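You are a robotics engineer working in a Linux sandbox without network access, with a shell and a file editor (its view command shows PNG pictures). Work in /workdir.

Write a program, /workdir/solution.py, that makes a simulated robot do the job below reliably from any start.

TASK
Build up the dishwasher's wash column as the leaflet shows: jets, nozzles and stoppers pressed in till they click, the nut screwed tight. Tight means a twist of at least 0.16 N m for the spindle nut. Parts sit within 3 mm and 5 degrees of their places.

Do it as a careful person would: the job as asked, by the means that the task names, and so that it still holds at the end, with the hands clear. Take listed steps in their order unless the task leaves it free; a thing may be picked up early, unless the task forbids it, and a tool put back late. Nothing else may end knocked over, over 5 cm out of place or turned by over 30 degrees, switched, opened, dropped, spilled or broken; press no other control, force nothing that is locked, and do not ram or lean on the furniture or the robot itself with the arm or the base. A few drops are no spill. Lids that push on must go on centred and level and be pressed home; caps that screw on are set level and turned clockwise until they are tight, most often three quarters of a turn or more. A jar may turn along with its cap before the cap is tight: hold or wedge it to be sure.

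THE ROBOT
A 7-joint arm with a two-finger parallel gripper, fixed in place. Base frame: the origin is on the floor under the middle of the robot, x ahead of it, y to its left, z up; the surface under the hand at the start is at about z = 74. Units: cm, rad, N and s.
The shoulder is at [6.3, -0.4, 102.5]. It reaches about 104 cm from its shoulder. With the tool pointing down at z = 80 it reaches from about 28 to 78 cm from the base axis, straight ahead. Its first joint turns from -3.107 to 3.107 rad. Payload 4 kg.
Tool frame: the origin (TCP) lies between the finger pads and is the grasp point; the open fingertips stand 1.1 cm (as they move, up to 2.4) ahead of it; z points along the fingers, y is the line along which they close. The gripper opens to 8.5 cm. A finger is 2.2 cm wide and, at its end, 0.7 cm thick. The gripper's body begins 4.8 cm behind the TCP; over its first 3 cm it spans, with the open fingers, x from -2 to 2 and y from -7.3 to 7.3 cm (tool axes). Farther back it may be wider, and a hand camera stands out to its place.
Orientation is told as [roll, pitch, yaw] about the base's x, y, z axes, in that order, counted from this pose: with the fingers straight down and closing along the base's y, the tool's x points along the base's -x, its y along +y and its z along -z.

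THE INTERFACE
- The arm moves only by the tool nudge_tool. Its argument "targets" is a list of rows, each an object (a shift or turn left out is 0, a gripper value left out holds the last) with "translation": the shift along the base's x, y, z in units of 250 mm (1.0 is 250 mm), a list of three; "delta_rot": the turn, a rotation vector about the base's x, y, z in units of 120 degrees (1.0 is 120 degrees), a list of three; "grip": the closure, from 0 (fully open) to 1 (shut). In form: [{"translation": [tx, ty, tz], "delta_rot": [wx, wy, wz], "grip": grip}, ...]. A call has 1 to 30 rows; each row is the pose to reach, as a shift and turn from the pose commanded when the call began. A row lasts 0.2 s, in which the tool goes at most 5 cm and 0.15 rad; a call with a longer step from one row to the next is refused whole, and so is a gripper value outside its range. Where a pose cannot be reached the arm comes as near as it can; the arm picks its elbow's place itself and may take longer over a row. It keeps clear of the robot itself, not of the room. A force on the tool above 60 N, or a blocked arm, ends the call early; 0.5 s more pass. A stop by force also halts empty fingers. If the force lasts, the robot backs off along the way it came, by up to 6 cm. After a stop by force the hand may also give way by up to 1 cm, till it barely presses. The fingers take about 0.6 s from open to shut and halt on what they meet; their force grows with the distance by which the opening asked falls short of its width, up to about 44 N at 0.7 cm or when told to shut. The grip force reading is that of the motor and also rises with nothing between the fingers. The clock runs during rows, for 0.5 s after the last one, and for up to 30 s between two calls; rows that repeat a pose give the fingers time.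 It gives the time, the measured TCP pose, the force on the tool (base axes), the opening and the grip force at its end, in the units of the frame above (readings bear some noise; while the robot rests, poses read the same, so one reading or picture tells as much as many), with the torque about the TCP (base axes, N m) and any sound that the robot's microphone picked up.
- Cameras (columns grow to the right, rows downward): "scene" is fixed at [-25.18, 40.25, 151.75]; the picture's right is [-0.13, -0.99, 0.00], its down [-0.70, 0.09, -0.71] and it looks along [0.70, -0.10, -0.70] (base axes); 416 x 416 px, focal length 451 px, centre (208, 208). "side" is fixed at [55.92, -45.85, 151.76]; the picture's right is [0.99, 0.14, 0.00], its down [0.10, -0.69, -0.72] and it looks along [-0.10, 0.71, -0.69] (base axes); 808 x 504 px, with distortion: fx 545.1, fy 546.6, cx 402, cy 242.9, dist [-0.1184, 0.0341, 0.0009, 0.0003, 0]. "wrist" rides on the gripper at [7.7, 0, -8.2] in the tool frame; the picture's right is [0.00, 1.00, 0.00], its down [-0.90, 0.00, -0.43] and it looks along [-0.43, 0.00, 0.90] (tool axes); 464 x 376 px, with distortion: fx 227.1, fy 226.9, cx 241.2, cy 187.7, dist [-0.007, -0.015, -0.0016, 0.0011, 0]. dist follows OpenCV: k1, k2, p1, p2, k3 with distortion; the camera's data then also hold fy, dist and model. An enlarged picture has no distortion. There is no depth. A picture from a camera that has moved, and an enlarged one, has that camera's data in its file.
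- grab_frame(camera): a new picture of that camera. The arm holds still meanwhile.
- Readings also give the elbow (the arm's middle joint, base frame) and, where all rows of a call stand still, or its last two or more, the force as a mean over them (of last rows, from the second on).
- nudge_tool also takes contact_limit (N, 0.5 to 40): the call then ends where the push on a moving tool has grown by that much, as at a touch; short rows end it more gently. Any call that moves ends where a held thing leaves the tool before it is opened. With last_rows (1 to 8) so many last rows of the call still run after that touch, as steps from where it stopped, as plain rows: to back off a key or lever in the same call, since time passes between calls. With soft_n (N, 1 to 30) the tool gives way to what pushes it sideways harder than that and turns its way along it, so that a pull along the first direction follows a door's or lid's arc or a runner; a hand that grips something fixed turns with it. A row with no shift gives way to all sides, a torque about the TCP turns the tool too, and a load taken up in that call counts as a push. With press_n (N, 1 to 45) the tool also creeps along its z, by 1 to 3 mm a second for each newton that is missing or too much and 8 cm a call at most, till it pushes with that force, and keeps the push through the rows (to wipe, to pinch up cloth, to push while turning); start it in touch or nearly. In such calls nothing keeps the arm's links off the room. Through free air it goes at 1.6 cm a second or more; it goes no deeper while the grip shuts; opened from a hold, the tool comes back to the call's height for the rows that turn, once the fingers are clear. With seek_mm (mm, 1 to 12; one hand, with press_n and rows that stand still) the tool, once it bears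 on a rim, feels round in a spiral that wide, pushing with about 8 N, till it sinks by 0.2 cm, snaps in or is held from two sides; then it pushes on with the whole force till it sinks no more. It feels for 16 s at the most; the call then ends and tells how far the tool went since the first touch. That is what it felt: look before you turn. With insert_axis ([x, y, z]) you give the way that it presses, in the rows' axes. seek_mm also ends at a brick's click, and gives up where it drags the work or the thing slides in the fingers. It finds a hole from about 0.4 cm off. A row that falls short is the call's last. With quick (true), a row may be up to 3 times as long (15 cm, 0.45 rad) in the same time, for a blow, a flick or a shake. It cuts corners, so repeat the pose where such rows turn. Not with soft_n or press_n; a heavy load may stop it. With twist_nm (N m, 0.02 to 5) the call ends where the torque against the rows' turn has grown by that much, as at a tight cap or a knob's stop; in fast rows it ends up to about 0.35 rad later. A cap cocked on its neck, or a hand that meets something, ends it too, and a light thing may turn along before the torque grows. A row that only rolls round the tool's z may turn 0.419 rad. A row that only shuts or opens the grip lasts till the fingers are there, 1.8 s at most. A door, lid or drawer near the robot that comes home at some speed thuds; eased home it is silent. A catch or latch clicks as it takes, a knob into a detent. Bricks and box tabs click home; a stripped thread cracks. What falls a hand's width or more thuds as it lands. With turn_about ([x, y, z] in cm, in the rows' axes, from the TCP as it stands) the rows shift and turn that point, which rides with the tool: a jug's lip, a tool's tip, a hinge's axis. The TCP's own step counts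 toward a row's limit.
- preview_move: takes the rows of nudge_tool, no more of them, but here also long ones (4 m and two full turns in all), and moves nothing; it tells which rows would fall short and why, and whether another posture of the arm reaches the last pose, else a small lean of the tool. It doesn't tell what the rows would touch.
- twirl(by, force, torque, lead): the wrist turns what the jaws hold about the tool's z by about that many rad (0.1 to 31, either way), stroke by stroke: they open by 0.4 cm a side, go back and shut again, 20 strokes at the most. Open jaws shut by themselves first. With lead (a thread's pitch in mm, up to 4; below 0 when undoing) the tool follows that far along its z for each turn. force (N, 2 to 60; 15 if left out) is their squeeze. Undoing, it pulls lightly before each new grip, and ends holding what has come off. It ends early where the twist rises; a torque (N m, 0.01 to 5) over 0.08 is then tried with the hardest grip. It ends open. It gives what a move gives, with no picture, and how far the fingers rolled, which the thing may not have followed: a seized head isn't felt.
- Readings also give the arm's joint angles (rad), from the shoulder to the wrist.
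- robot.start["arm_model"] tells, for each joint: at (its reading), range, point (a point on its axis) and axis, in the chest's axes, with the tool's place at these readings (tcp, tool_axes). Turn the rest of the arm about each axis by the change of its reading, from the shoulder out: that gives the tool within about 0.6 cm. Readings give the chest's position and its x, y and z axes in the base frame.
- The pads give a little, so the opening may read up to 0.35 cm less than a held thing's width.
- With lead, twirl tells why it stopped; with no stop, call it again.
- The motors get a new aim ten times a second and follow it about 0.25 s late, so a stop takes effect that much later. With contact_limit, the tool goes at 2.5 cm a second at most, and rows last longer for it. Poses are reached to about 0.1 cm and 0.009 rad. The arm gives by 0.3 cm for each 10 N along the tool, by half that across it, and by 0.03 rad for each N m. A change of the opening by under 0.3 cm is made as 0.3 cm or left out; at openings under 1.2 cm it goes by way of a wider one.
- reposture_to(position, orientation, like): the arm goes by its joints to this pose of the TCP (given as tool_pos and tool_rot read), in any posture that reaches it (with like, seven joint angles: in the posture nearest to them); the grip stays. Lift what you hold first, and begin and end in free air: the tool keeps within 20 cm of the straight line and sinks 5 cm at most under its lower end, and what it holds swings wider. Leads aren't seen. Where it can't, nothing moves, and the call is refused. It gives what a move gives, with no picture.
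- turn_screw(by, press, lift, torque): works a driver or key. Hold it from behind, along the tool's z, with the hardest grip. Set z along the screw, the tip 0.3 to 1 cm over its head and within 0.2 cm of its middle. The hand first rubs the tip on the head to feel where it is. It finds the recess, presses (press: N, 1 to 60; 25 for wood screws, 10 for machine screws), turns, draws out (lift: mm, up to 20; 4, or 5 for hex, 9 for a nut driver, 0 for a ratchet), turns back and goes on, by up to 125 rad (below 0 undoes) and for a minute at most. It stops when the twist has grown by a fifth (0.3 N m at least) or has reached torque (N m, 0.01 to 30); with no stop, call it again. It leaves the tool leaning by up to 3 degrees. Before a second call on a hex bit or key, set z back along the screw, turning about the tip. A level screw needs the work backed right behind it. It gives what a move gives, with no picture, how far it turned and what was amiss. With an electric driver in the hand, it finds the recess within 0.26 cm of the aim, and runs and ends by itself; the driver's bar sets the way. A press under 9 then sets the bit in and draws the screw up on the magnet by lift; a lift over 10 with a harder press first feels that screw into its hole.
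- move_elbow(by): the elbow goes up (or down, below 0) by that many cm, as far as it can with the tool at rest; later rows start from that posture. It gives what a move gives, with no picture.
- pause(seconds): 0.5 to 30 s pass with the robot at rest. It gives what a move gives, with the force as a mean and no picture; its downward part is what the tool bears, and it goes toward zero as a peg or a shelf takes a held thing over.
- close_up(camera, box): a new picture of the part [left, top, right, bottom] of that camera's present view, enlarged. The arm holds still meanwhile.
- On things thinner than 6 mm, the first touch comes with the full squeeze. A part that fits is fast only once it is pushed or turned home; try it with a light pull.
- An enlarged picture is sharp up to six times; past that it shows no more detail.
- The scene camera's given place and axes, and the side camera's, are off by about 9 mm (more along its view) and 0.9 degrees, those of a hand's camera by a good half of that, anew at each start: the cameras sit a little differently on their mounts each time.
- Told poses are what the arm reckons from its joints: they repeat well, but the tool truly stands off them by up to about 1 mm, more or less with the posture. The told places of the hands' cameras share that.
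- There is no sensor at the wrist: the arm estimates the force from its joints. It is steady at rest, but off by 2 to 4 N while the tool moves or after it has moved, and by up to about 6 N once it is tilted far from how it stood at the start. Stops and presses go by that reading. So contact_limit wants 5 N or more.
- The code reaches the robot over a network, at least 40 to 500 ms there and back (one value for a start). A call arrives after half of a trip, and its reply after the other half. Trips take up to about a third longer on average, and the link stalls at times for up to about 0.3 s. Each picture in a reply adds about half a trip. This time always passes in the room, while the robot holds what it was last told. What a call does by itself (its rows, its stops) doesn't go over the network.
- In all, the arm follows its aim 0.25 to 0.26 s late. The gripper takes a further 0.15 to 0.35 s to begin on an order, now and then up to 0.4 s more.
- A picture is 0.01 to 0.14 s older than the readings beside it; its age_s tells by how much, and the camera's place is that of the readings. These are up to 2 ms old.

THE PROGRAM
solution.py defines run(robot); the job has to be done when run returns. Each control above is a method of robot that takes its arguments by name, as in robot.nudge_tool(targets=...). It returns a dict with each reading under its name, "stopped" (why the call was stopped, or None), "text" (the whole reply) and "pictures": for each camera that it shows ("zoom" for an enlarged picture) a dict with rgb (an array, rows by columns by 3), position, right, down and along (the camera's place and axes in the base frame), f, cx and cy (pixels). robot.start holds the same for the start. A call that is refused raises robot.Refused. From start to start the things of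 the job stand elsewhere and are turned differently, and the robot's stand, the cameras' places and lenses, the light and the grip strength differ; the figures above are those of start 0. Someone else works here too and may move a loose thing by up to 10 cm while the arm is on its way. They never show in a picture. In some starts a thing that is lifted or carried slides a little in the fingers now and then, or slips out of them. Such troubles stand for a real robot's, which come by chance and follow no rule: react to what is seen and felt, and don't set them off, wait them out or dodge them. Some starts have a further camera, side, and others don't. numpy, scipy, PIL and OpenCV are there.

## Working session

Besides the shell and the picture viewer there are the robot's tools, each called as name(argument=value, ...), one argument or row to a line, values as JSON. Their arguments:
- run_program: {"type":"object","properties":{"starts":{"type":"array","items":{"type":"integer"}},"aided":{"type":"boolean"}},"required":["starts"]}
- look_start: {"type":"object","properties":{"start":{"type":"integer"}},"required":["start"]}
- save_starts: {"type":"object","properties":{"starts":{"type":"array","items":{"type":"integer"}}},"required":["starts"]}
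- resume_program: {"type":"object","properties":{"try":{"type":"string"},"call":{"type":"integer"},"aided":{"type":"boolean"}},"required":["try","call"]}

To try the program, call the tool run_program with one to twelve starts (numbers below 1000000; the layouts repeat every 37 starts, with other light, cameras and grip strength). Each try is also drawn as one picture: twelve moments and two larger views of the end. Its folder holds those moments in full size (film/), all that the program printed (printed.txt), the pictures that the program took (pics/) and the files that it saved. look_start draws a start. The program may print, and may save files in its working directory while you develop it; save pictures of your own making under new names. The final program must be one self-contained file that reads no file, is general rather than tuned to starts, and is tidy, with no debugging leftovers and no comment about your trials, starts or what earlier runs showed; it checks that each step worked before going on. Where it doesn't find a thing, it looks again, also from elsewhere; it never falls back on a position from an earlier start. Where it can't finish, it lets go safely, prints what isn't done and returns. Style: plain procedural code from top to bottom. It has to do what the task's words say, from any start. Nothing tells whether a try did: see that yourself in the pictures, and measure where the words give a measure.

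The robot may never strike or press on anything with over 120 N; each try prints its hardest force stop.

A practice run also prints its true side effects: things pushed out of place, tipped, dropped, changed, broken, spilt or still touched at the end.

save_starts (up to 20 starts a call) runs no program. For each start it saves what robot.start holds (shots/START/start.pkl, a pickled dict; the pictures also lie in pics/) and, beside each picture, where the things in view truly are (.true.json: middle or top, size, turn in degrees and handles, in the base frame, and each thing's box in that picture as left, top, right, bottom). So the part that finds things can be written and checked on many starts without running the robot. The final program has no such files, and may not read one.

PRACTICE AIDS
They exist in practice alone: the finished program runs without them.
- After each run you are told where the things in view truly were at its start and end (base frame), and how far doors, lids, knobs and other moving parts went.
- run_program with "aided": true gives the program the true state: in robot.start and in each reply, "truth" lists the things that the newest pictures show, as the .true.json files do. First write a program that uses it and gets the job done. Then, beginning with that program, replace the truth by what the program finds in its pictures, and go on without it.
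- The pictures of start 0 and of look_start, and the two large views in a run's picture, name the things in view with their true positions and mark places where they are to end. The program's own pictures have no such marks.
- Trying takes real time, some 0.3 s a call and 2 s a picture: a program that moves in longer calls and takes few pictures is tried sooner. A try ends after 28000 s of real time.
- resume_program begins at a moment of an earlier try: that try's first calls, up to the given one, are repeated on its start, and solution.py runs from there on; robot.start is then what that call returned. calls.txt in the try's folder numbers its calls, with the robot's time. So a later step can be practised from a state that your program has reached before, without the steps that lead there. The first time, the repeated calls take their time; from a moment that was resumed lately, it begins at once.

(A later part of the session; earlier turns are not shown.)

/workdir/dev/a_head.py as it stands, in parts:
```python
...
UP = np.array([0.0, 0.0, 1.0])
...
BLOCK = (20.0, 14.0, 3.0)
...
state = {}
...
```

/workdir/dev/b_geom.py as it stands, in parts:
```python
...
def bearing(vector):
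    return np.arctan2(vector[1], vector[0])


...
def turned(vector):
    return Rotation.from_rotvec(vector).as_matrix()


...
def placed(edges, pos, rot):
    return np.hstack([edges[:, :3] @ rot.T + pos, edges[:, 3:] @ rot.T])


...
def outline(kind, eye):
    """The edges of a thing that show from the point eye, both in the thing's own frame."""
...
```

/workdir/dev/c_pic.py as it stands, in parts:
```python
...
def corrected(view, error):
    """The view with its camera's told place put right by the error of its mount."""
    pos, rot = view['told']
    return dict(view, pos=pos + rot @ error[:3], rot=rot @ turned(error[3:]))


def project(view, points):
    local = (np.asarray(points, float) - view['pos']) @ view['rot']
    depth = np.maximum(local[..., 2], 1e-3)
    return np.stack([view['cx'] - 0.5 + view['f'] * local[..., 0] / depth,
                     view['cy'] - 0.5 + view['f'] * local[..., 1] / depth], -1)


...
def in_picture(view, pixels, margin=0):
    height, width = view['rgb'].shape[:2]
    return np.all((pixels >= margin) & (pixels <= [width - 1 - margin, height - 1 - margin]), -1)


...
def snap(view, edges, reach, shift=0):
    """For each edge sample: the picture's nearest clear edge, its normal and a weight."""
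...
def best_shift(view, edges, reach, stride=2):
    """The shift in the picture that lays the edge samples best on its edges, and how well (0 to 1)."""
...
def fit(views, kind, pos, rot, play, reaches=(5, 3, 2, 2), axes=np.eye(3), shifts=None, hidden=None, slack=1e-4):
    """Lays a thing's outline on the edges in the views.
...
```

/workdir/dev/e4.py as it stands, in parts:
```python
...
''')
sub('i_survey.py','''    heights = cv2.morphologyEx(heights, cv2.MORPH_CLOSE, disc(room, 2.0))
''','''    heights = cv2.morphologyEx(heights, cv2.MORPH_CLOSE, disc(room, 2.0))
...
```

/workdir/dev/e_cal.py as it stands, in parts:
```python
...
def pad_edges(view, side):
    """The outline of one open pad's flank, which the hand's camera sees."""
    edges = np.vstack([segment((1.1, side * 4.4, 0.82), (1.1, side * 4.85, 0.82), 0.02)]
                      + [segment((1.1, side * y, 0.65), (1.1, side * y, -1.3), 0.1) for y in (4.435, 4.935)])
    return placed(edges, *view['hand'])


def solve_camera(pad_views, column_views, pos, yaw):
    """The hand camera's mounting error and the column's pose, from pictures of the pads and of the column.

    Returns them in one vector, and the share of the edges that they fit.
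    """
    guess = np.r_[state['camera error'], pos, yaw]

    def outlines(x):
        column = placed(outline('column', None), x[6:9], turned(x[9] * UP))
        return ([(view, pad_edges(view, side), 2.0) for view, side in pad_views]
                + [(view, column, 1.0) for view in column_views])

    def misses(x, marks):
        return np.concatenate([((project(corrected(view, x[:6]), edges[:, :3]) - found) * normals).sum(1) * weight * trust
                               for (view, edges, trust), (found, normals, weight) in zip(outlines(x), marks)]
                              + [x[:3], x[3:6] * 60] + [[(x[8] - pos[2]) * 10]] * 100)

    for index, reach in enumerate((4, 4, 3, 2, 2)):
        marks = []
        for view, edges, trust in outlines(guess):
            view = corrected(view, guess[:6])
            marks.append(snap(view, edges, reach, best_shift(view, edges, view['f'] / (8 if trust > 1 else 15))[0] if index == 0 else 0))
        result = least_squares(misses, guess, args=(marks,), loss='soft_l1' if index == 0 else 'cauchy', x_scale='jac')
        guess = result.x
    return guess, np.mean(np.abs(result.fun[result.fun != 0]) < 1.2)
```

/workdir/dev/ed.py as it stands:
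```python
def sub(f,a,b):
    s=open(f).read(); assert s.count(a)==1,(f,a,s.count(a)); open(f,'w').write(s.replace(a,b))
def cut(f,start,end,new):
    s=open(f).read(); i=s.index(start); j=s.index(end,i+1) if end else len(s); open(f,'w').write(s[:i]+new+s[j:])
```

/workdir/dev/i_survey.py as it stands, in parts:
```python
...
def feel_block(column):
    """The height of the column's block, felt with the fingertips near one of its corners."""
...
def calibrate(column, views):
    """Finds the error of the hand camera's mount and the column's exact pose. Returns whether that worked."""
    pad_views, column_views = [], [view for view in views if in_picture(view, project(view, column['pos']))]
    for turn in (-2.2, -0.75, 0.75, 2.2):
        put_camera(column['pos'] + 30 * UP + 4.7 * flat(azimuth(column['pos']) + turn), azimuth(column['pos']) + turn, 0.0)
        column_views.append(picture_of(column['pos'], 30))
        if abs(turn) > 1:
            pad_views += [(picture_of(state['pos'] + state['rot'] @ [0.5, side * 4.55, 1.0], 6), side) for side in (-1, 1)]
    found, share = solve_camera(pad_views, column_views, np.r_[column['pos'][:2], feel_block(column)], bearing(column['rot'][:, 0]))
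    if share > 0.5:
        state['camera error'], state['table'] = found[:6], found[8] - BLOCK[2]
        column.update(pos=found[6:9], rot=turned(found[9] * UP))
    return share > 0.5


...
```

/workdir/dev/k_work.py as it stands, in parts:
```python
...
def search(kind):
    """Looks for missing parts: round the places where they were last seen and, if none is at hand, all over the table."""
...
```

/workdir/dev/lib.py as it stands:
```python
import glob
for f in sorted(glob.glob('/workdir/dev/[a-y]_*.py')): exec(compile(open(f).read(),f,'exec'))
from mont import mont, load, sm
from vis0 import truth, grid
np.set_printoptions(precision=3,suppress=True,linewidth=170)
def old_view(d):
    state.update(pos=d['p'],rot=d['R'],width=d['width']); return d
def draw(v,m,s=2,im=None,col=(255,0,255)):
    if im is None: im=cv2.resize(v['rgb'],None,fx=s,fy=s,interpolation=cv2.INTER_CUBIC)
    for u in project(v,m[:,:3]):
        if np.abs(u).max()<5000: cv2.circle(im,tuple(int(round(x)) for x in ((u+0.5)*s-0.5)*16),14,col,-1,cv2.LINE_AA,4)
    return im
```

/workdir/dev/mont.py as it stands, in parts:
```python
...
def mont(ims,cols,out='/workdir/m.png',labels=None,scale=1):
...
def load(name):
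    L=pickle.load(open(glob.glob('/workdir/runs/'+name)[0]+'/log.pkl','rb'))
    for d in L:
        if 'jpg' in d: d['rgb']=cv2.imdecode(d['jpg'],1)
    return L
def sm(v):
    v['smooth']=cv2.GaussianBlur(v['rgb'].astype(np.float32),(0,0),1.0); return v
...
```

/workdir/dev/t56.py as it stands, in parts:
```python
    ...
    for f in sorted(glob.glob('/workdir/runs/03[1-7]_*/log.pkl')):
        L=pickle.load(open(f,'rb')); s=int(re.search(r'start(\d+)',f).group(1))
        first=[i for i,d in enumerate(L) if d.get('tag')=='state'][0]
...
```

View /workdir/m.png

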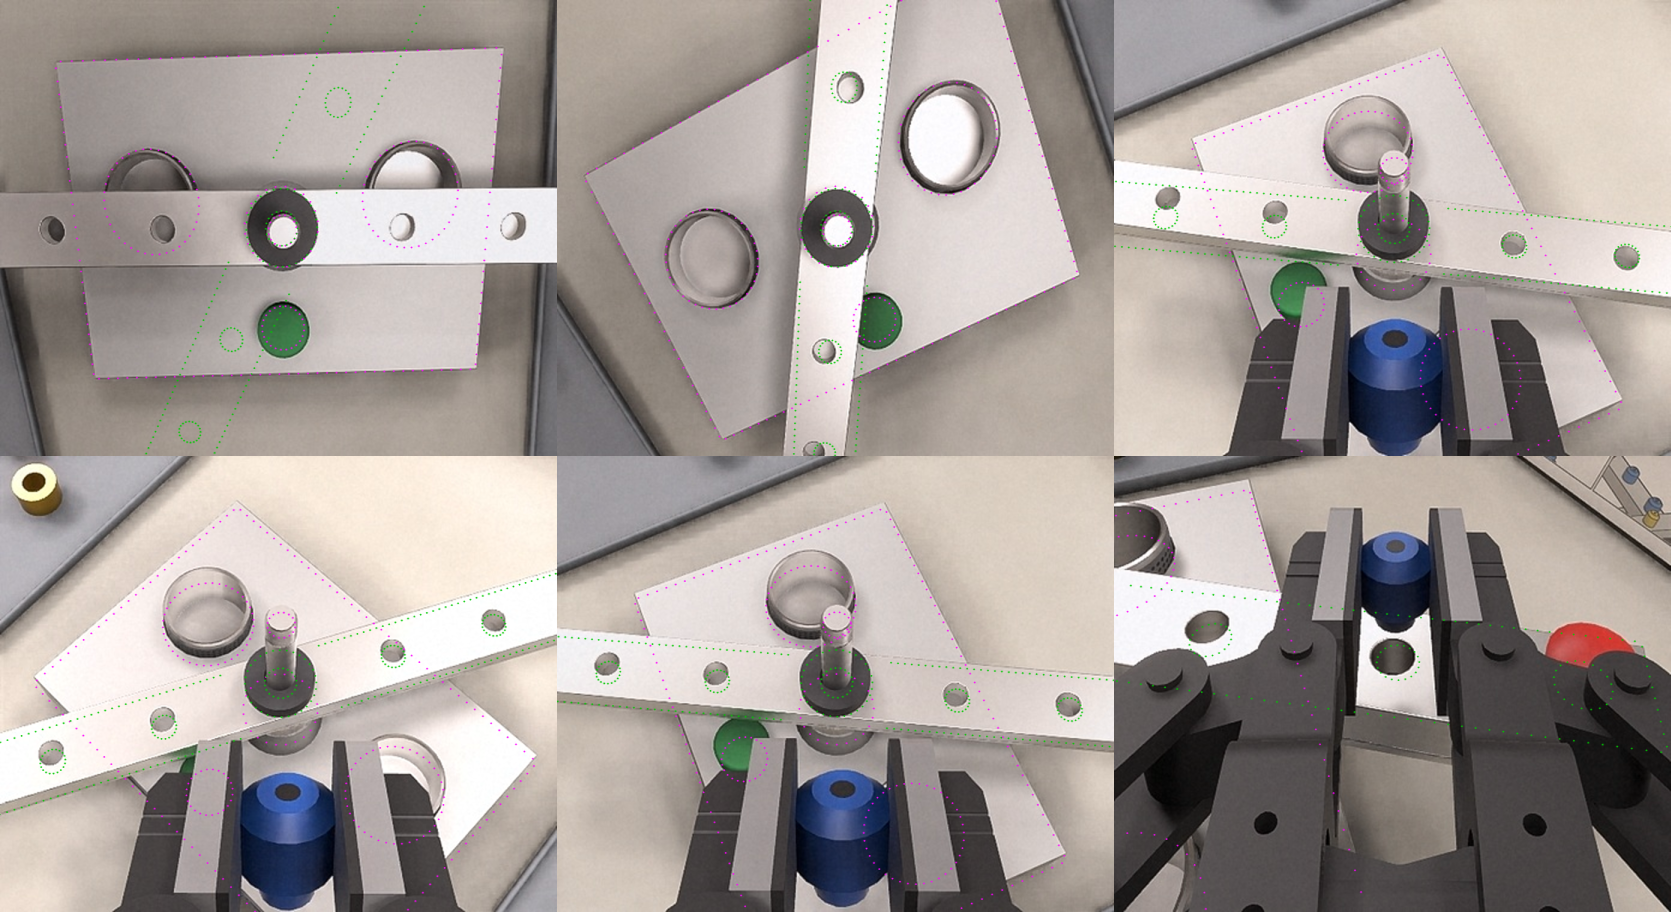

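```bash
cd /workdir/dev; head -4 ../runs/038_start127/out.txt | cut -c1-220; sed -n 66,78p ../runs/038_start127/calls.txt | cut -c1-250; grep -h "\.calibrate" ../runs/03[1-8]*/out.txt | awk '{print $8}' | tr -d ']' | sort -n | uniq -c | tr '\n' ' '
```

```text
   99  71    .calibrate 5 p [47.99, 24.77, 79.38] F [-1.5, -0.3, 0.3] w 0.00 20.00 stop stopped in row 25: the force on the tool changed b 
  102  73    .calibrate 5 p [48.01, 24.77, 79.39] F [1.4, -0.6, 0.6] w 0.00 20.10 stop stopped in row 6: the force on the tool changed by 
  106  75 cal True [-0.11 -0.04 -1.23  0.   -0.01 -0.  ] [45.74 33.4  76.57]
  140  88   identify jet [31.94 52.4  74.67] share 0.90 [31.83 52.23 75.  ] [ 0.9   0.44 -0.  ] #40
66 85.8 s close_up
67 86.5 s close_up
68 87.0 s close_up
69 91.2 s nudge_tool
70 93.1 s nudge_tool
71 99.1 s nudge_tool
72 100.2 s nudge_tool
73 102.3 s nudge_tool
74 103.4 s nudge_tool
75 105.5 s nudge_tool
76 116.3 s nudge_tool
77 116.7 s close_up
78 119.1 s nudge_tool
      2 79.34       2 79.35      16 79.36      12 79.37      16 79.38      21 79.39      14 79.4      12 79.41       8 79.42       5 79.43       2 79.44       2 79.45       4 79.46       1 79.47       2 79.48       1 79.5       1 81.86 
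```

```bash
cd /workdir/dev; cat > t61.py <<'E'
from lib import *
import sys
L=load(sys.argv[1]); S=[d for d in L if d.get('tag')=='state'][-1]['state']
col=S['column']
cal=[sm(d) for d in L if d.get('tag')=='calibrate']; n0=cal[0]['n']
sv=[sm(d) for d in L[:n0] if d.get('tag')=='survey']
cv=[v for v in sv if in_picture(v,project(v,col['pos']))]+[cal[i] for i in (0,3,4,5)]
pv=[(cal[1],-1),(cal[2],1),(cal[6],-1),(cal[7],1)]
state['camera error']=np.zeros(6)
found,share=solve_camera(pv,cv,np.r_[col['pos'][:2],76.99],bearing(col['rot'][:,0])); print(found,share)
ims=[]
for e in (np.zeros(6),found[:6]):
    ims+=[draw(corrected(v,e),pad_edges(v,s),1) for v,s in pv[:2]]+[draw(corrected(cal[0],e),placed(outline('column',None),np.r_[col['pos'][:2],76.99],col['rot']),1)]
mont(ims,3,scale=1.1)
E
python3 t61.py 038_start127
```

```text
[-0.113 -0.041 -1.226  0.003 -0.006 -0.003 45.743 33.397 76.543 -0.844] 0.8348530901722391
```

View /workdir/m.png

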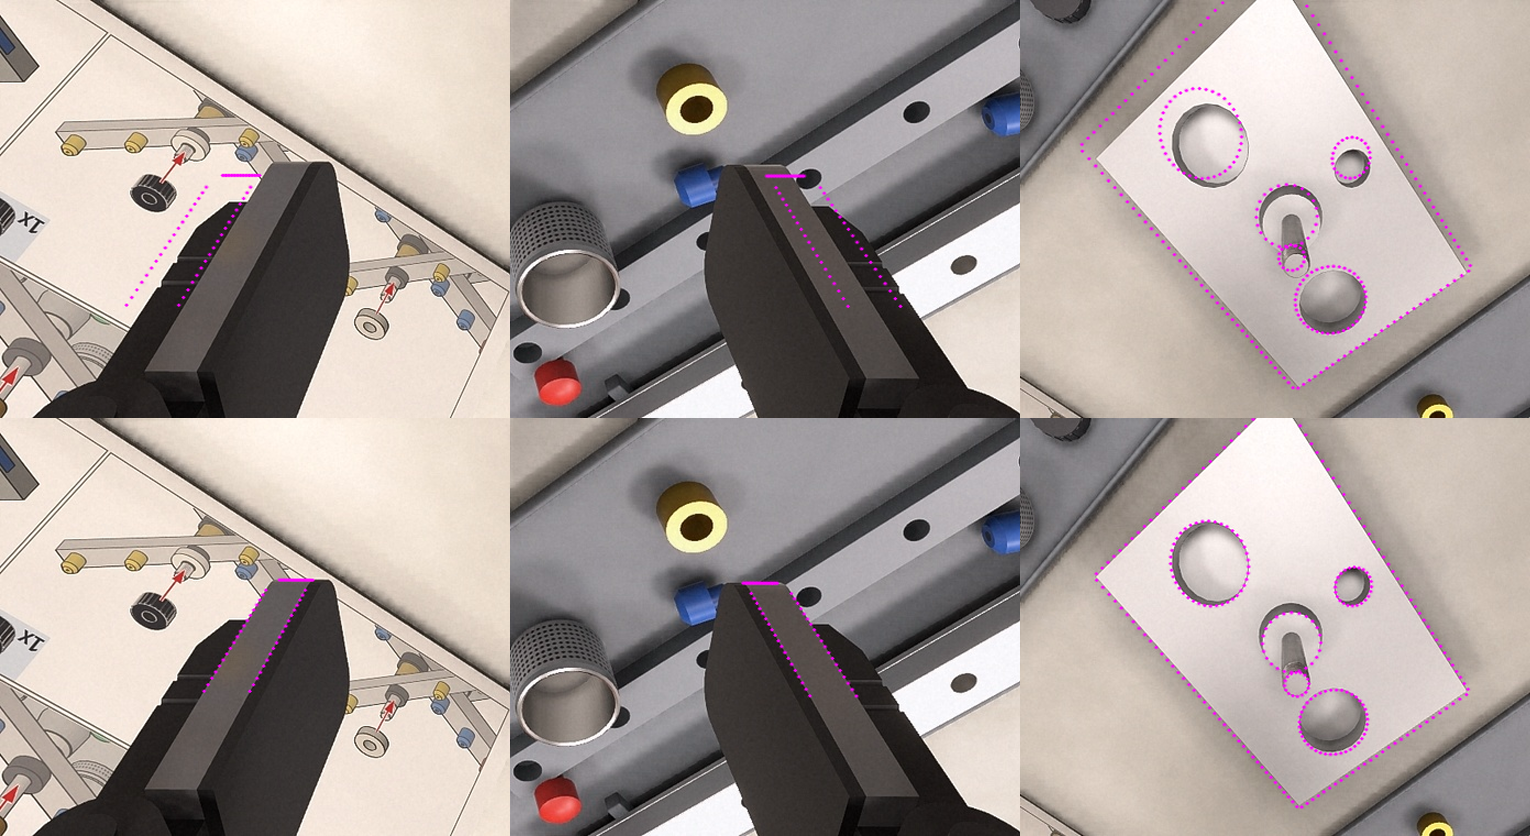

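```bash
cd /workdir/dev; python3 - <<'E'
from ed import *
f='e_cal.py'
sub(f,"""    Returns them in one vector, and the share of the edges that they fit.
    \"\"\"
    guess = np.r_[state['camera error'], pos, yaw]
""","""    The column's height is taken as known. Returns the error, x, y and yaw in one vector, and the share of the edges that they fit.
    \"\"\"
    guess = np.r_[state['camera error'], pos[:2], yaw]
""")
sub(f,"x[6:9], turned(x[9] * UP))","np.r_[x[6:8], pos[2]], turned(x[8] * UP))")
sub(f,"""
                              + [x[:3], x[3:6] * 60] + [[(x[8] - pos[2]) * 10]] * 100)""",""" + [x[:3], x[3:6] * 60])""")
sub(f,"enumerate((4, 4, 3, 2, 2)):","enumerate((5, 4, 4, 3, 2, 2)):")
sub(f,"if index == 0 else 0))","if index < 2 else 0))")
sub(f,"loss='soft_l1' if index == 0","loss='soft_l1' if index < 2")
f='i_survey.py'
sub(f,"""    found, share = solve_camera(pad_views, column_views, np.r_[column['pos'][:2], feel_block(column)], bearing(column['rot'][:, 0]))
    if share > 0.5:
        state['camera error'], state['table'] = found[:6], found[8] - BLOCK[2]
        column.update(pos=found[6:9], rot=turned(found[9] * UP))
    return share > 0.5""","""    height = feel_block(column)
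    found, share = solve_camera(pad_views, column_views, np.r_[column['pos'][:2], height], bearing(column['rot'][:, 0]))
    if share > 0.75:
        state['camera error'], state['table'] = found[:6], height - BLOCK[2]
        column.update(pos=np.r_[found[6:8], height], rot=turned(found[8] * UP))
    return share > 0.75""")
E
cat > t62.py <<'E'
from lib import *
import pickle,re,sys
from multiprocessing import Pool
def dec(d):
    d=dict(d); d['rgb']=cv2.imdecode(d['jpg'],1); return sm(d)
def job(f):
    cv2.setNumThreads(1)
    L=pickle.load(open(f,'rb')); S=[d for d in L if d.get('tag')=='state'][-1]['state']
    col=S['column']; cal=[dec(d) for d in L if d.get('tag')=='calibrate']
    if len(cal)!=8: return
    z=float(re.findall(r'\.calibrate 5 p \[.*?, .*?, (.*?)\]',open(f.replace('log.pkl','out.txt')).read())[-1])-2.4
    sv=[dec(d) for d in L[:cal[0]['n']] if d.get('tag')=='survey']
    cv=[v for v in sv if in_picture(v,project(v,col['pos']))]+[cal[i] for i in (0,3,4,5)]
    pv=[(cal[1],-1),(cal[2],1),(cal[6],-1),(cal[7],1)]
    state['camera error']=np.zeros(6); rng=np.random.default_rng(1)
    found,share=solve_camera(pv,cv,np.r_[col['pos'][:2]+rng.normal(0,.4,2),z],bearing(col['rot'][:,0])+rng.normal(0,.02))
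    return f.split('/')[-2],np.r_[found[:3],found[:3]-S['camera error'][:3],found[6:8]-col['pos'][:2],z,share]
fs={re.search(r'start(\d+)',f).group(1):f for f in sorted(glob.glob('/workdir/runs/03[1-8]_*/log.pkl'))}
with Pool(2) as p: res=[r for r in p.map(job,list(fs.values())) if r]
A=np.array([r[1] for r in res]); print(len(A),A.mean(0),A.std(0),A.min(0),A.max(0),sep='\n')
for r in sorted(res,key=lambda r:r[1][-1])[:4]+[r for r in res if '127' in r[0]]: print(*r)
E
time python3 t62.py
```

```text
53
[-0.042 -0.149 -0.017  0.007 -0.056  0.102  0.     0.002 76.996  0.932]
[0.34  0.276 0.611 0.015 0.032 0.062 0.005 0.005 0.032 0.052]
[-0.61  -0.852 -1.228 -0.06  -0.079 -0.052 -0.028 -0.007 76.95   0.592]
[ 0.813  0.51   1.659  0.052  0.022  0.144  0.007  0.028 77.1    0.968]
038_start127 [-0.066 -0.054 -1.228  0.045 -0.009 -0.003 -0.028  0.028 76.99   0.592]
037_start125 [-0.507  0.078  1.138  0.019 -0.076  0.138  0.005  0.003 77.03   0.855]
031_start46 [-0.239  0.51   0.063  0.018 -0.074  0.133 -0.003 -0.    76.98   0.871]
038_start123 [-0.185 -0.395 -0.3    0.004 -0.001 -0.005 -0.003  0.003 77.06   0.903]
038_start127 [-0.066 -0.054 -1.228  0.045 -0.009 -0.003 -0.028  0.028 76.99   0.592]
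real	0m55.716s
user	1m44.979s
sys	0m0.865s
```

```bash
cd /workdir/dev; cat > t63.py <<'E'
from lib import *
import sys
for run in ('038_start127','037_start125','031_start46','038_start123','038_start148'):
    L=load(run); S=[d for d in L if d.get('tag')=='state'][-1]['state']
    col=S['column']
    cal=[sm(d) for d in L if d.get('tag')=='calibrate']; n0=cal[0]['n']
    sv=[sm(d) for d in L[:n0] if d.get('tag')=='survey']
    cv=[v for v in sv if in_picture(v,project(v,col['pos']))]+[cal[i] for i in (0,3,4,5)]
    pv=[(cal[1],-1),(cal[2],1),(cal[6],-1),(cal[7],1)]
    print(run,[v['width'] for v,_ in pv],[round(v['f'],1) for v,_ in pv],S['lens']['f'], (cal[1]['told'][0]-cal[1]['p'])@cal[1]['R'])
    state['camera error']=S['camera error']*0
    for p in (pv,[]):
        found,share=solve_camera(p,cv,np.r_[col['pos'][:2],77],bearing(col['rot'][:,0])); print(found,share)
    for v in cv[-6:]:
        f=fit([corrected(v,found[:6])],'column',np.r_[found[6:8],77],turned(found[8]*UP),[0.5,0.5,1,1e-2,1e-2,1e-2],(9,7,5,3,2)); print('    ',v['pos'][2].round(1),f[0],f[2])
E
python3 t63.py
```

```text
038_start127 [8.51, 8.51, 8.51, 8.51] [864.8, 870.1, 864.8, 870.1] 227.1 [ 7.69  0.   -8.2 ]
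[-0.064 -0.053 -1.228  0.001 -0.009 -0.001 45.714 33.427 -0.843] 0.5882037533512064
[-0.13  -0.01  -1.763 -0.003 -0.006 -0.002 45.751 33.383 -0.844] 0.9797917942437232
     119.0 [45.727 33.381 76.942] 0.9770362
     119.0 [45.739 33.368 76.942] 0.9678748
     106.9 [45.75  33.393 77.008] 0.978022
     107.1 [45.758 33.379 77.023] 0.98098314
     107.1 [45.751 33.386 77.019] 0.9740507
     107.0 [45.744 33.387 77.02 ] 0.96495706
037_start125 [8.52, 8.52, 8.52, 8.52] [865.4, 872.1, 865.4, 872.1] 227.1 [ 7.69  0.   -8.2 ]
[-0.513  0.079  1.14  -0.002  0.003  0.002 41.691 31.292 -2.546] 0.8940217391304348
[-0.45   0.111  1.009 -0.003  0.002  0.003 41.683 31.285 -2.547] 0.968924798011187
     119.0 [41.739 31.268 77.041] 0.9448363
     119.0 [41.67  31.33  76.982] 0.96053946
     107.1 [41.661 31.28  76.997] 0.9850822
     107.0 [41.69  31.296 76.957] 0.9838376
     107.0 [41.685 31.267 76.981] 0.9647185
     107.0 [41.677 31.267 77.029] 0.96940356
031_start46 [8.5, 8.5, 8.5, 8.5] [864.8, 871.5, 864.8, 871.5] 227.1 [ 7.69 -0.   -8.2 ]
[-0.237  0.51   0.062  0.001  0.007  0.009 40.898 28.837 -1.496] 0.8550578761952693
[-0.403  0.812 -0.05   0.008  0.012  0.008 40.901 28.852 -1.493] 0.9588571428571429
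     119.0 [40.858 28.831 76.916] 0.9426472
     119.0 [40.849 28.844 76.89 ] 0.9214535
     107.0 [40.887 28.844 77.   ] 0.98570955
     106.9 [40.909 28.868 77.009] 0.97936857
     106.9 [40.894 28.859 77.006] 0.9328013
     106.9 [40.926 28.849 76.987] 0.9588428
038_start123 [8.52, 8.52, 8.52, 8.52] [866.8, 870.1, 866.8, 870.1] 227.1 [ 7.69 -0.   -8.2 ]
[-0.187 -0.394 -0.298 -0.001 -0.009 -0.002 58.783 30.326 -0.745] 0.9489383215369059
[-0.176 -0.309 -0.385  0.    -0.009 -0.006 58.781 30.33  -0.742] 0.9712478435882691
     119.0 [58.776 30.348 77.008] 0.9760592
     119.0 [58.767 30.312 77.054] 0.97512436
     107.0 [58.767 30.33  76.985] 0.9837568
     107.1 [58.792 30.339 77.005] 0.9865654
     106.9 [58.786 30.323 77.008] 0.96224713
     107.0 [58.773 30.329 76.979] 0.9566028
038_start148 [8.51, 8.51, 8.51, 8.51] [864.1, 870.8, 864.1, 870.8] 227.1 [ 7.69 -0.   -8.2 ]
[ 0.556  0.056  0.453 -0.002 -0.011 -0.    47.887 27.377 -2.601] 0.9421621621621622
[ 0.496  0.199  0.324  0.001 -0.008 -0.002 47.887 27.378 -2.598] 0.9801488833746899
     119.0 [47.881 27.375 77.008] 0.9590686
     118.9 [47.901 27.372 77.008] 0.9655917
     107.1 [47.9   27.401 76.983] 0.97407407
     107.0 [47.896 27.361 77.011] 0.98152775
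     107.0 [47.875 27.383 77.037] 0.9494458
     107.0 [47.882 27.379 77.003] 0.96242124
```

```bash
cd /workdir/dev; cat > t64.py <<'E'
from lib import *
import sys
ims=[]
for run in ('038_start127','038_start148'):
    L=load(run); S=[d for d in L if d.get('tag')=='state'][-1]['state']
    col=S['column']
    cal=[sm(d) for d in L if d.get('tag')=='calibrate']; n0=cal[0]['n']
    sv=[sm(d) for d in L[:n0] if d.get('tag')=='survey']
    cv=[v for v in sv if in_picture(v,project(v,col['pos']))]+[cal[i] for i in (0,3,4,5)]
    pv=[(cal[1],-1),(cal[2],1),(cal[6],-1),(cal[7],1)]
    state['camera error']=S['camera error']*0
    found,share=solve_camera([],cv,np.r_[col['pos'][:2],77],bearing(col['rot'][:,0])); print(found,share,len(cv))
    e0=found[:6]
    state['camera error']=e0
    found,share=solve_camera(pv,cv,np.r_[found[6:8],77],found[8]); print(found,share)
    for e in (e0,):
        ims+=[draw(corrected(v,e),pad_edges(v,s),2)[150:650,250:750] for v,s in pv[:2]]
mont(ims,2,scale=1)
E
python3 t64.py
```

```text
[-0.13  -0.01  -1.763 -0.003 -0.006 -0.002 45.751 33.383 -0.844] 0.9797917942437232 6
[-0.064 -0.053 -1.228  0.001 -0.009 -0.001 45.714 33.426 -0.843] 0.5870380289234065
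[ 0.496  0.199  0.324  0.001 -0.008 -0.002 47.887 27.378 -2.598] 0.9801488833746899 6
[ 0.556  0.056  0.453 -0.002 -0.011 -0.    47.887 27.377 -2.601] 0.9421621621621622
```

View /workdir/m.png

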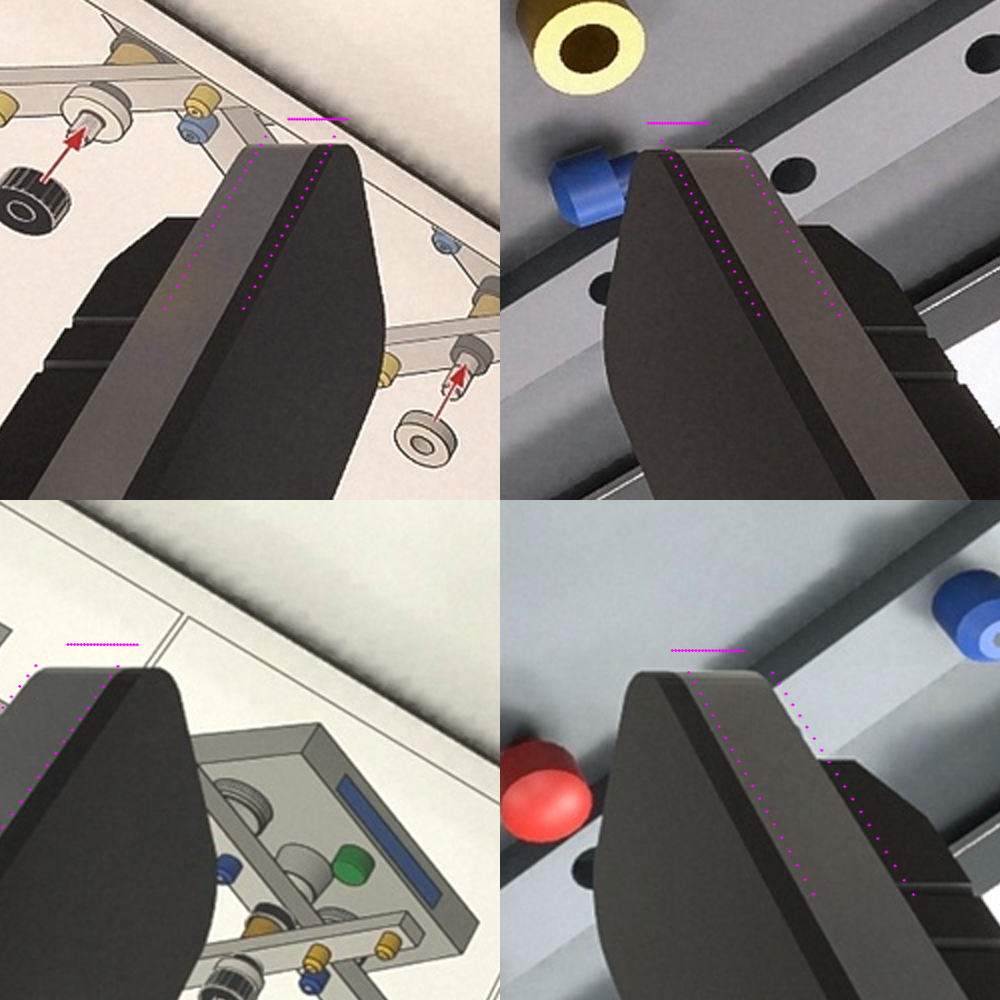

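```bash
cd /workdir/dev; cat > t65.py <<'E'
from lib import *
import sys
def solve(pad_views, column_views, guess):
    def outlines(x):
        column = placed(outline('column', None), np.r_[x[6:8], 77], turned(x[8] * UP))
        return ([(view, pad_edges(view, side), 2.0) for view, side in pad_views] + [(view, column, 1.0) for view in column_views])
    def cor(view,x):
        v=corrected(view,x[:6]); k=1+x[9]
        return dict(v,f=v['f']*k)
    def misses(x, marks):
        return np.concatenate([((project(cor(view, x), edges[:, :3]) - found) * normals).sum(1) * weight * trust
                               for (view, edges, trust), (found, normals, weight) in zip(outlines(x), marks)] + [x[:3], x[3:6] * 60])
    for index, reach in enumerate((5, 4, 4, 3, 2, 2)):
        marks = []
        for view, edges, trust in outlines(guess):
            view = cor(view, guess)
            marks.append(snap(view, edges, reach, best_shift(view, edges, view['f'] / (8 if trust > 1 else 15))[0] if index < 2 else 0))
        result = least_squares(misses, guess, args=(marks,), loss='soft_l1' if index < 2 else 'cauchy', x_scale='jac')
        guess = result.x
    return guess, np.mean(np.abs(result.fun[result.fun != 0]) < 1.2)
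np.set_printoptions(precision=4)
for run in ('038_start127','038_start148','037_start125','031_start46','038_start123','038_start153','038_start162'):
    L=load(run); S=[d for d in L if d.get('tag')=='state'][-1]['state']
    col=S['column']
    cal=[sm(d) for d in L if d.get('tag')=='calibrate']; n0=cal[0]['n']
    sv=[sm(d) for d in L[:n0] if d.get('tag')=='survey']
    cv=[v for v in sv if in_picture(v,project(v,col['pos']))]+[cal[i] for i in (0,3,4,5)]
    pv=[(cal[1],-1),(cal[2],1),(cal[6],-1),(cal[7],1)]
    g=np.r_[np.zeros(6),col['pos'][:2],bearing(col['rot'][:,0]),0]
    print(run)
    for p in (pv,[]): print('  ',*solve(p,cv,g))
E
python3 t65.py
```

```text
038_start127
   [-0.1243 -0.1505 -0.8509 -0.0064 -0.0053 -0.0027 45.7422 33.3855 -0.8433 -0.0294] 0.9449786324786325
   [-0.1495 -0.0434 -1.6333 -0.0035 -0.005  -0.0019 45.752  33.3826 -0.844  -0.0045] 0.9816063764561619
038_start148
   [ 0.5456  0.0349  0.5447 -0.0043 -0.01   -0.0003 47.8849 27.372  -2.6002 -0.008 ] 0.9660194174757282
   [ 0.4871  0.1922  0.3748  0.0003 -0.0078 -0.0021 47.8872 27.3784 -2.5979 -0.0018] 0.9807572936064556
037_start125
   [-0.5338  0.057   1.2379 -0.0046  0.0047  0.0015 41.6847 31.2858 -2.545  -0.0088] 0.9431202600216685
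   [-0.4084  0.1112  0.8724 -0.0029 -0.0001  0.0035 41.6821 31.2827 -2.5485  0.0051] 0.9689054726368159
031_start46
   [-0.2567  0.4868  0.1633 -0.0012  0.008   0.0078 40.8992 28.832  -1.4951 -0.0079] 0.8989949748743719
   [-0.3931  0.8209 -0.0786  0.0084  0.0118  0.0076 40.9005 28.8518 -1.4936  0.0011] 0.9605939463163906
038_start123
   [-0.1916 -0.4126 -0.2216 -0.0029 -0.0089 -0.0026 58.7821 30.3284 -0.7443 -0.0061] 0.9606060606060606
   [-0.1768 -0.3117 -0.3725 -0.     -0.0086 -0.0055 58.781  30.33   -0.7417 -0.0005] 0.9706728004600345
038_start153
   [-0.1348  0.189   0.3635 -0.0172 -0.0002  0.0047 53.741  29.5726 -0.7684 -0.0123] 0.9653998865570051
   [-0.1853  0.3376  0.2007 -0.0127  0.001   0.0054 53.7401 29.5777 -0.7687 -0.0056] 0.9796854521625163
038_start162
   [-0.0658 -0.2532 -0.3403 -0.0095 -0.0029  0.0061 41.7731 31.228  -2.547  -0.0075] 0.9580456718003186
   [-0.1672 -0.1304 -0.3094 -0.006   0.0003  0.0057 41.7734 31.2359 -2.5456 -0.0085] 0.975624619134674
```

```bash
cd /workdir/dev; cat > t66.py <<'E'
from lib import *
import pickle,re
for f in sorted(glob.glob('/workdir/runs/03[78]_*/log.pkl')):
    L=pickle.load(open(f,'rb')); S=[d for d in L if d.get('tag')=='state'][-1]['state']
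    V=[d for d in L if 'told' in d and d['tag']!='end']
    O=np.array(S['offsets'][1:]); n=min(len(O),len(V))
    T=np.array([o@d['R'] for o,d in zip(O,V)])
    print(f.split('/')[-2],len(O),len(V),np.median(O,0),O.std(0),'tool',T.mean(0),T.std(0))
E
python3 t66.py
```

```text
037_start111 187 187 [ 0.065  0.009 -0.006] [0.023 0.03  0.03 ] tool [0.039 0.004 0.018] [0.042 0.047 0.028]
037_start112 198 198 [-0.071  0.047  0.008] [0.026 0.031 0.032] tool [ 0.004 -0.033 -0.002] [0.067 0.054 0.039]
037_start114 212 212 [ 0.043  0.045 -0.019] [0.031 0.034 0.034] tool [0.03  0.023 0.03 ] [0.049 0.04  0.034]
037_start115 189 189 [-0.012  0.089  0.017] [0.032 0.035 0.031] tool [ 0.028 -0.037  0.001] [0.061 0.059 0.046]
037_start116 206 206 [-0.045 -0.009 -0.013] [0.038 0.042 0.033] tool [ 0.011 -0.009  0.019] [0.054 0.049 0.027]
037_start117 208 208 [-0.047  0.098  0.013] [0.035 0.03  0.035] tool [ 0.034 -0.056  0.015] [0.07  0.057 0.049]
037_start118 217 217 [-0.    -0.06  -0.002] [0.029 0.035 0.034] tool [-0.007  0.015  0.008] [0.05  0.05  0.039]
037_start119 216 216 [-0.038  0.045  0.009] [0.03  0.034 0.038] tool [ 0.025 -0.01   0.005] [0.049 0.046 0.04 ]
037_start120 197 197 [-0.046 -0.002 -0.014] [0.032 0.031 0.03 ] tool [ 0.001 -0.008  0.021] [0.043 0.044 0.031]
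037_start121 183 183 [-0.053 -0.012 -0.003] [0.027 0.03  0.028] tool [-0.012 -0.01   0.007] [0.044 0.048 0.028]
037_start122 198 198 [-0.044 -0.033 -0.004] [0.025 0.034 0.026] tool [-0.017  0.014  0.005] [0.047 0.048 0.024]
037_start125 247 247 [ 0.046 -0.055 -0.011] [0.032 0.037 0.032] tool [0.041 0.013 0.021] [0.055 0.047 0.036]
038_start123 212 212 [-0.017 -0.076  0.001] [0.028 0.04  0.028] tool [-0.001  0.044  0.007] [0.051 0.06  0.03 ]
038_start124 201 201 [ 0.062 -0.069  0.009] [0.024 0.03  0.027] tool [0.005 0.052 0.008] [0.059 0.049 0.045]
038_start126 234 234 [ 0.     0.053 -0.02 ] [0.029 0.038 0.038] tool [ 0.032 -0.011  0.037] [0.041 0.038 0.038]
038_start127 175 175 [-0.092 -0.048 -0.364] [0.107 0.18  0.093] tool [-0.173 -0.029  0.369] [0.047 0.042 0.037]
038_start128 193 193 [-0.067  0.004  0.003] [0.025 0.03  0.033] tool [-0.002 -0.024  0.003] [0.05  0.048 0.038]
038_start129 205 205 [ 0.079 -0.     0.016] [0.031 0.031 0.034] tool [0.02  0.041 0.003] [0.055 0.047 0.043]
038_start130 247 247 [-0.031  0.014 -0.023] [0.036 0.042 0.042] tool [0.016 0.012 0.04 ] [0.043 0.042 0.026]
038_start148 199 199 [ 0.06  -0.01   0.011] [0.029 0.034 0.032] tool [ 0.022  0.027 -0.004] [0.053 0.047 0.036]
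038_start149 238 238 [ 0.038 -0.075  0.011] [0.03  0.031 0.03 ] tool [ 0.002  0.031 -0.   ] [0.061 0.057 0.043]
038_start151 210 210 [-0.07   0.01   0.011] [0.027 0.032 0.033] tool [-0.015 -0.013 -0.003] [0.058 0.056 0.033]
038_start153 251 251 [-0.035  0.009 -0.011] [0.033 0.032 0.04 ] tool [ 0.011 -0.017  0.024] [0.041 0.035 0.035]
038_start162 237 237 [ 0.008 -0.081  0.004] [0.029 0.031 0.031] tool [-0.008  0.036  0.012] [0.059 0.056 0.042]
```

```bash
cd /workdir/dev; cat > t67.py <<'E'
from lib import *
import pickle,re
def sol(R,O):
    A=np.vstack([np.hstack([np.eye(3),r]) for r in R]+[np.diag([1,1,8,0.3,0.3,0.3])])
    return np.linalg.lstsq(A,np.r_[np.ravel(O),np.zeros(6)],rcond=None)[0]
X=[]
for f in sorted(glob.glob('/workdir/runs/03[78]_*/log.pkl')):
    L=pickle.load(open(f,'rb')); S=[d for d in L if d.get('tag')=='state'][-1]['state']
    V=[d for d in L if 'told' in d and d['tag']!='end']; R=[d['R'] for d in V]
    O=np.array(S['offsets'][1:])
    x=[sol(R[:n],O[:n]) for n in (2,29,35,999)]
    if '127' in f: print(*x,sep='\n')
    else: X.append(x)
X=np.array(X); print(X.mean(0)); print(X.std(0)); print((X[:,1]-X[:,3]).std(0))
E
python3 t67.py; grep -n "CAMERA\|offsets" [a-z]_*.py | cut -c1-170
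```

```text
[ 0.004 -0.004 -0.    -0.118 -0.052  0.32 ]
[-0.033 -0.034  0.    -0.154 -0.005  0.372]
[-0.034 -0.029  0.001 -0.162 -0.005  0.371]
[-0.045 -0.031  0.019 -0.163 -0.002  0.39 ]
[[-0.002 -0.001 -0.    -0.004 -0.002  0.023]
 [-0.009  0.001  0.001  0.017  0.005  0.011]
 [-0.01  -0.001  0.001  0.014  0.004  0.011]
 [-0.013 -0.004  0.017  0.01   0.004  0.027]]
[[0.004 0.005 0.    0.052 0.055 0.033]
 [0.047 0.049 0.001 0.012 0.013 0.014]
 [0.047 0.048 0.001 0.012 0.011 0.012]
 [0.046 0.049 0.006 0.008 0.01  0.011]]
[0.007 0.007 0.007 0.007 0.005 0.012]
d_hand.py:7:CAMERA = np.array([7.69, 0.0, -8.2])
d_hand.py:90:        state['pos'], state['width'] = reply['tool_pos'] + np.median(state['offsets'], 0), reply['width']
d_hand.py:155:    view = corrected(dict(lens, told=(state['pos'] + state['rot'] @ CAMERA, state['rot'] @ lens['rot'])), state['camera error'])
d_hand.py:162:    state['pos'] = pos - state['rot'] @ CAMERA
d_hand.py:163:    state['offsets'].append(state['pos'] - state['reply']['tool_pos'])
i_survey.py:7:    travel(eye - rot @ CAMERA, rot, FULL_WIDTH)
i_survey.py:155:                pos = point - distance * sight - rot @ CAMERA
k_work.py:226:    slide, sight = centre_of(now) - centre_of(before), unit(centre_of(before) - CAMERA)
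k_work.py:317:def bear_on(seat, offsets):
k_work.py:318:    """Moves the hand by these offsets while it pushes on an arm. Returns how high it would stand if the arm did not give."""
k_work.py:320:    expect(follow([(pos + offset, rot) for offset in offsets]))
k_work.py:321:    state['aim'] = pos + offsets[-1], rot
m_run.py:67:    state.update({'robot': robot, 'offsets': [np.zeros(3)], 'camera error': np.zeros(6), 'heard': '', 'table': 74.0,
```

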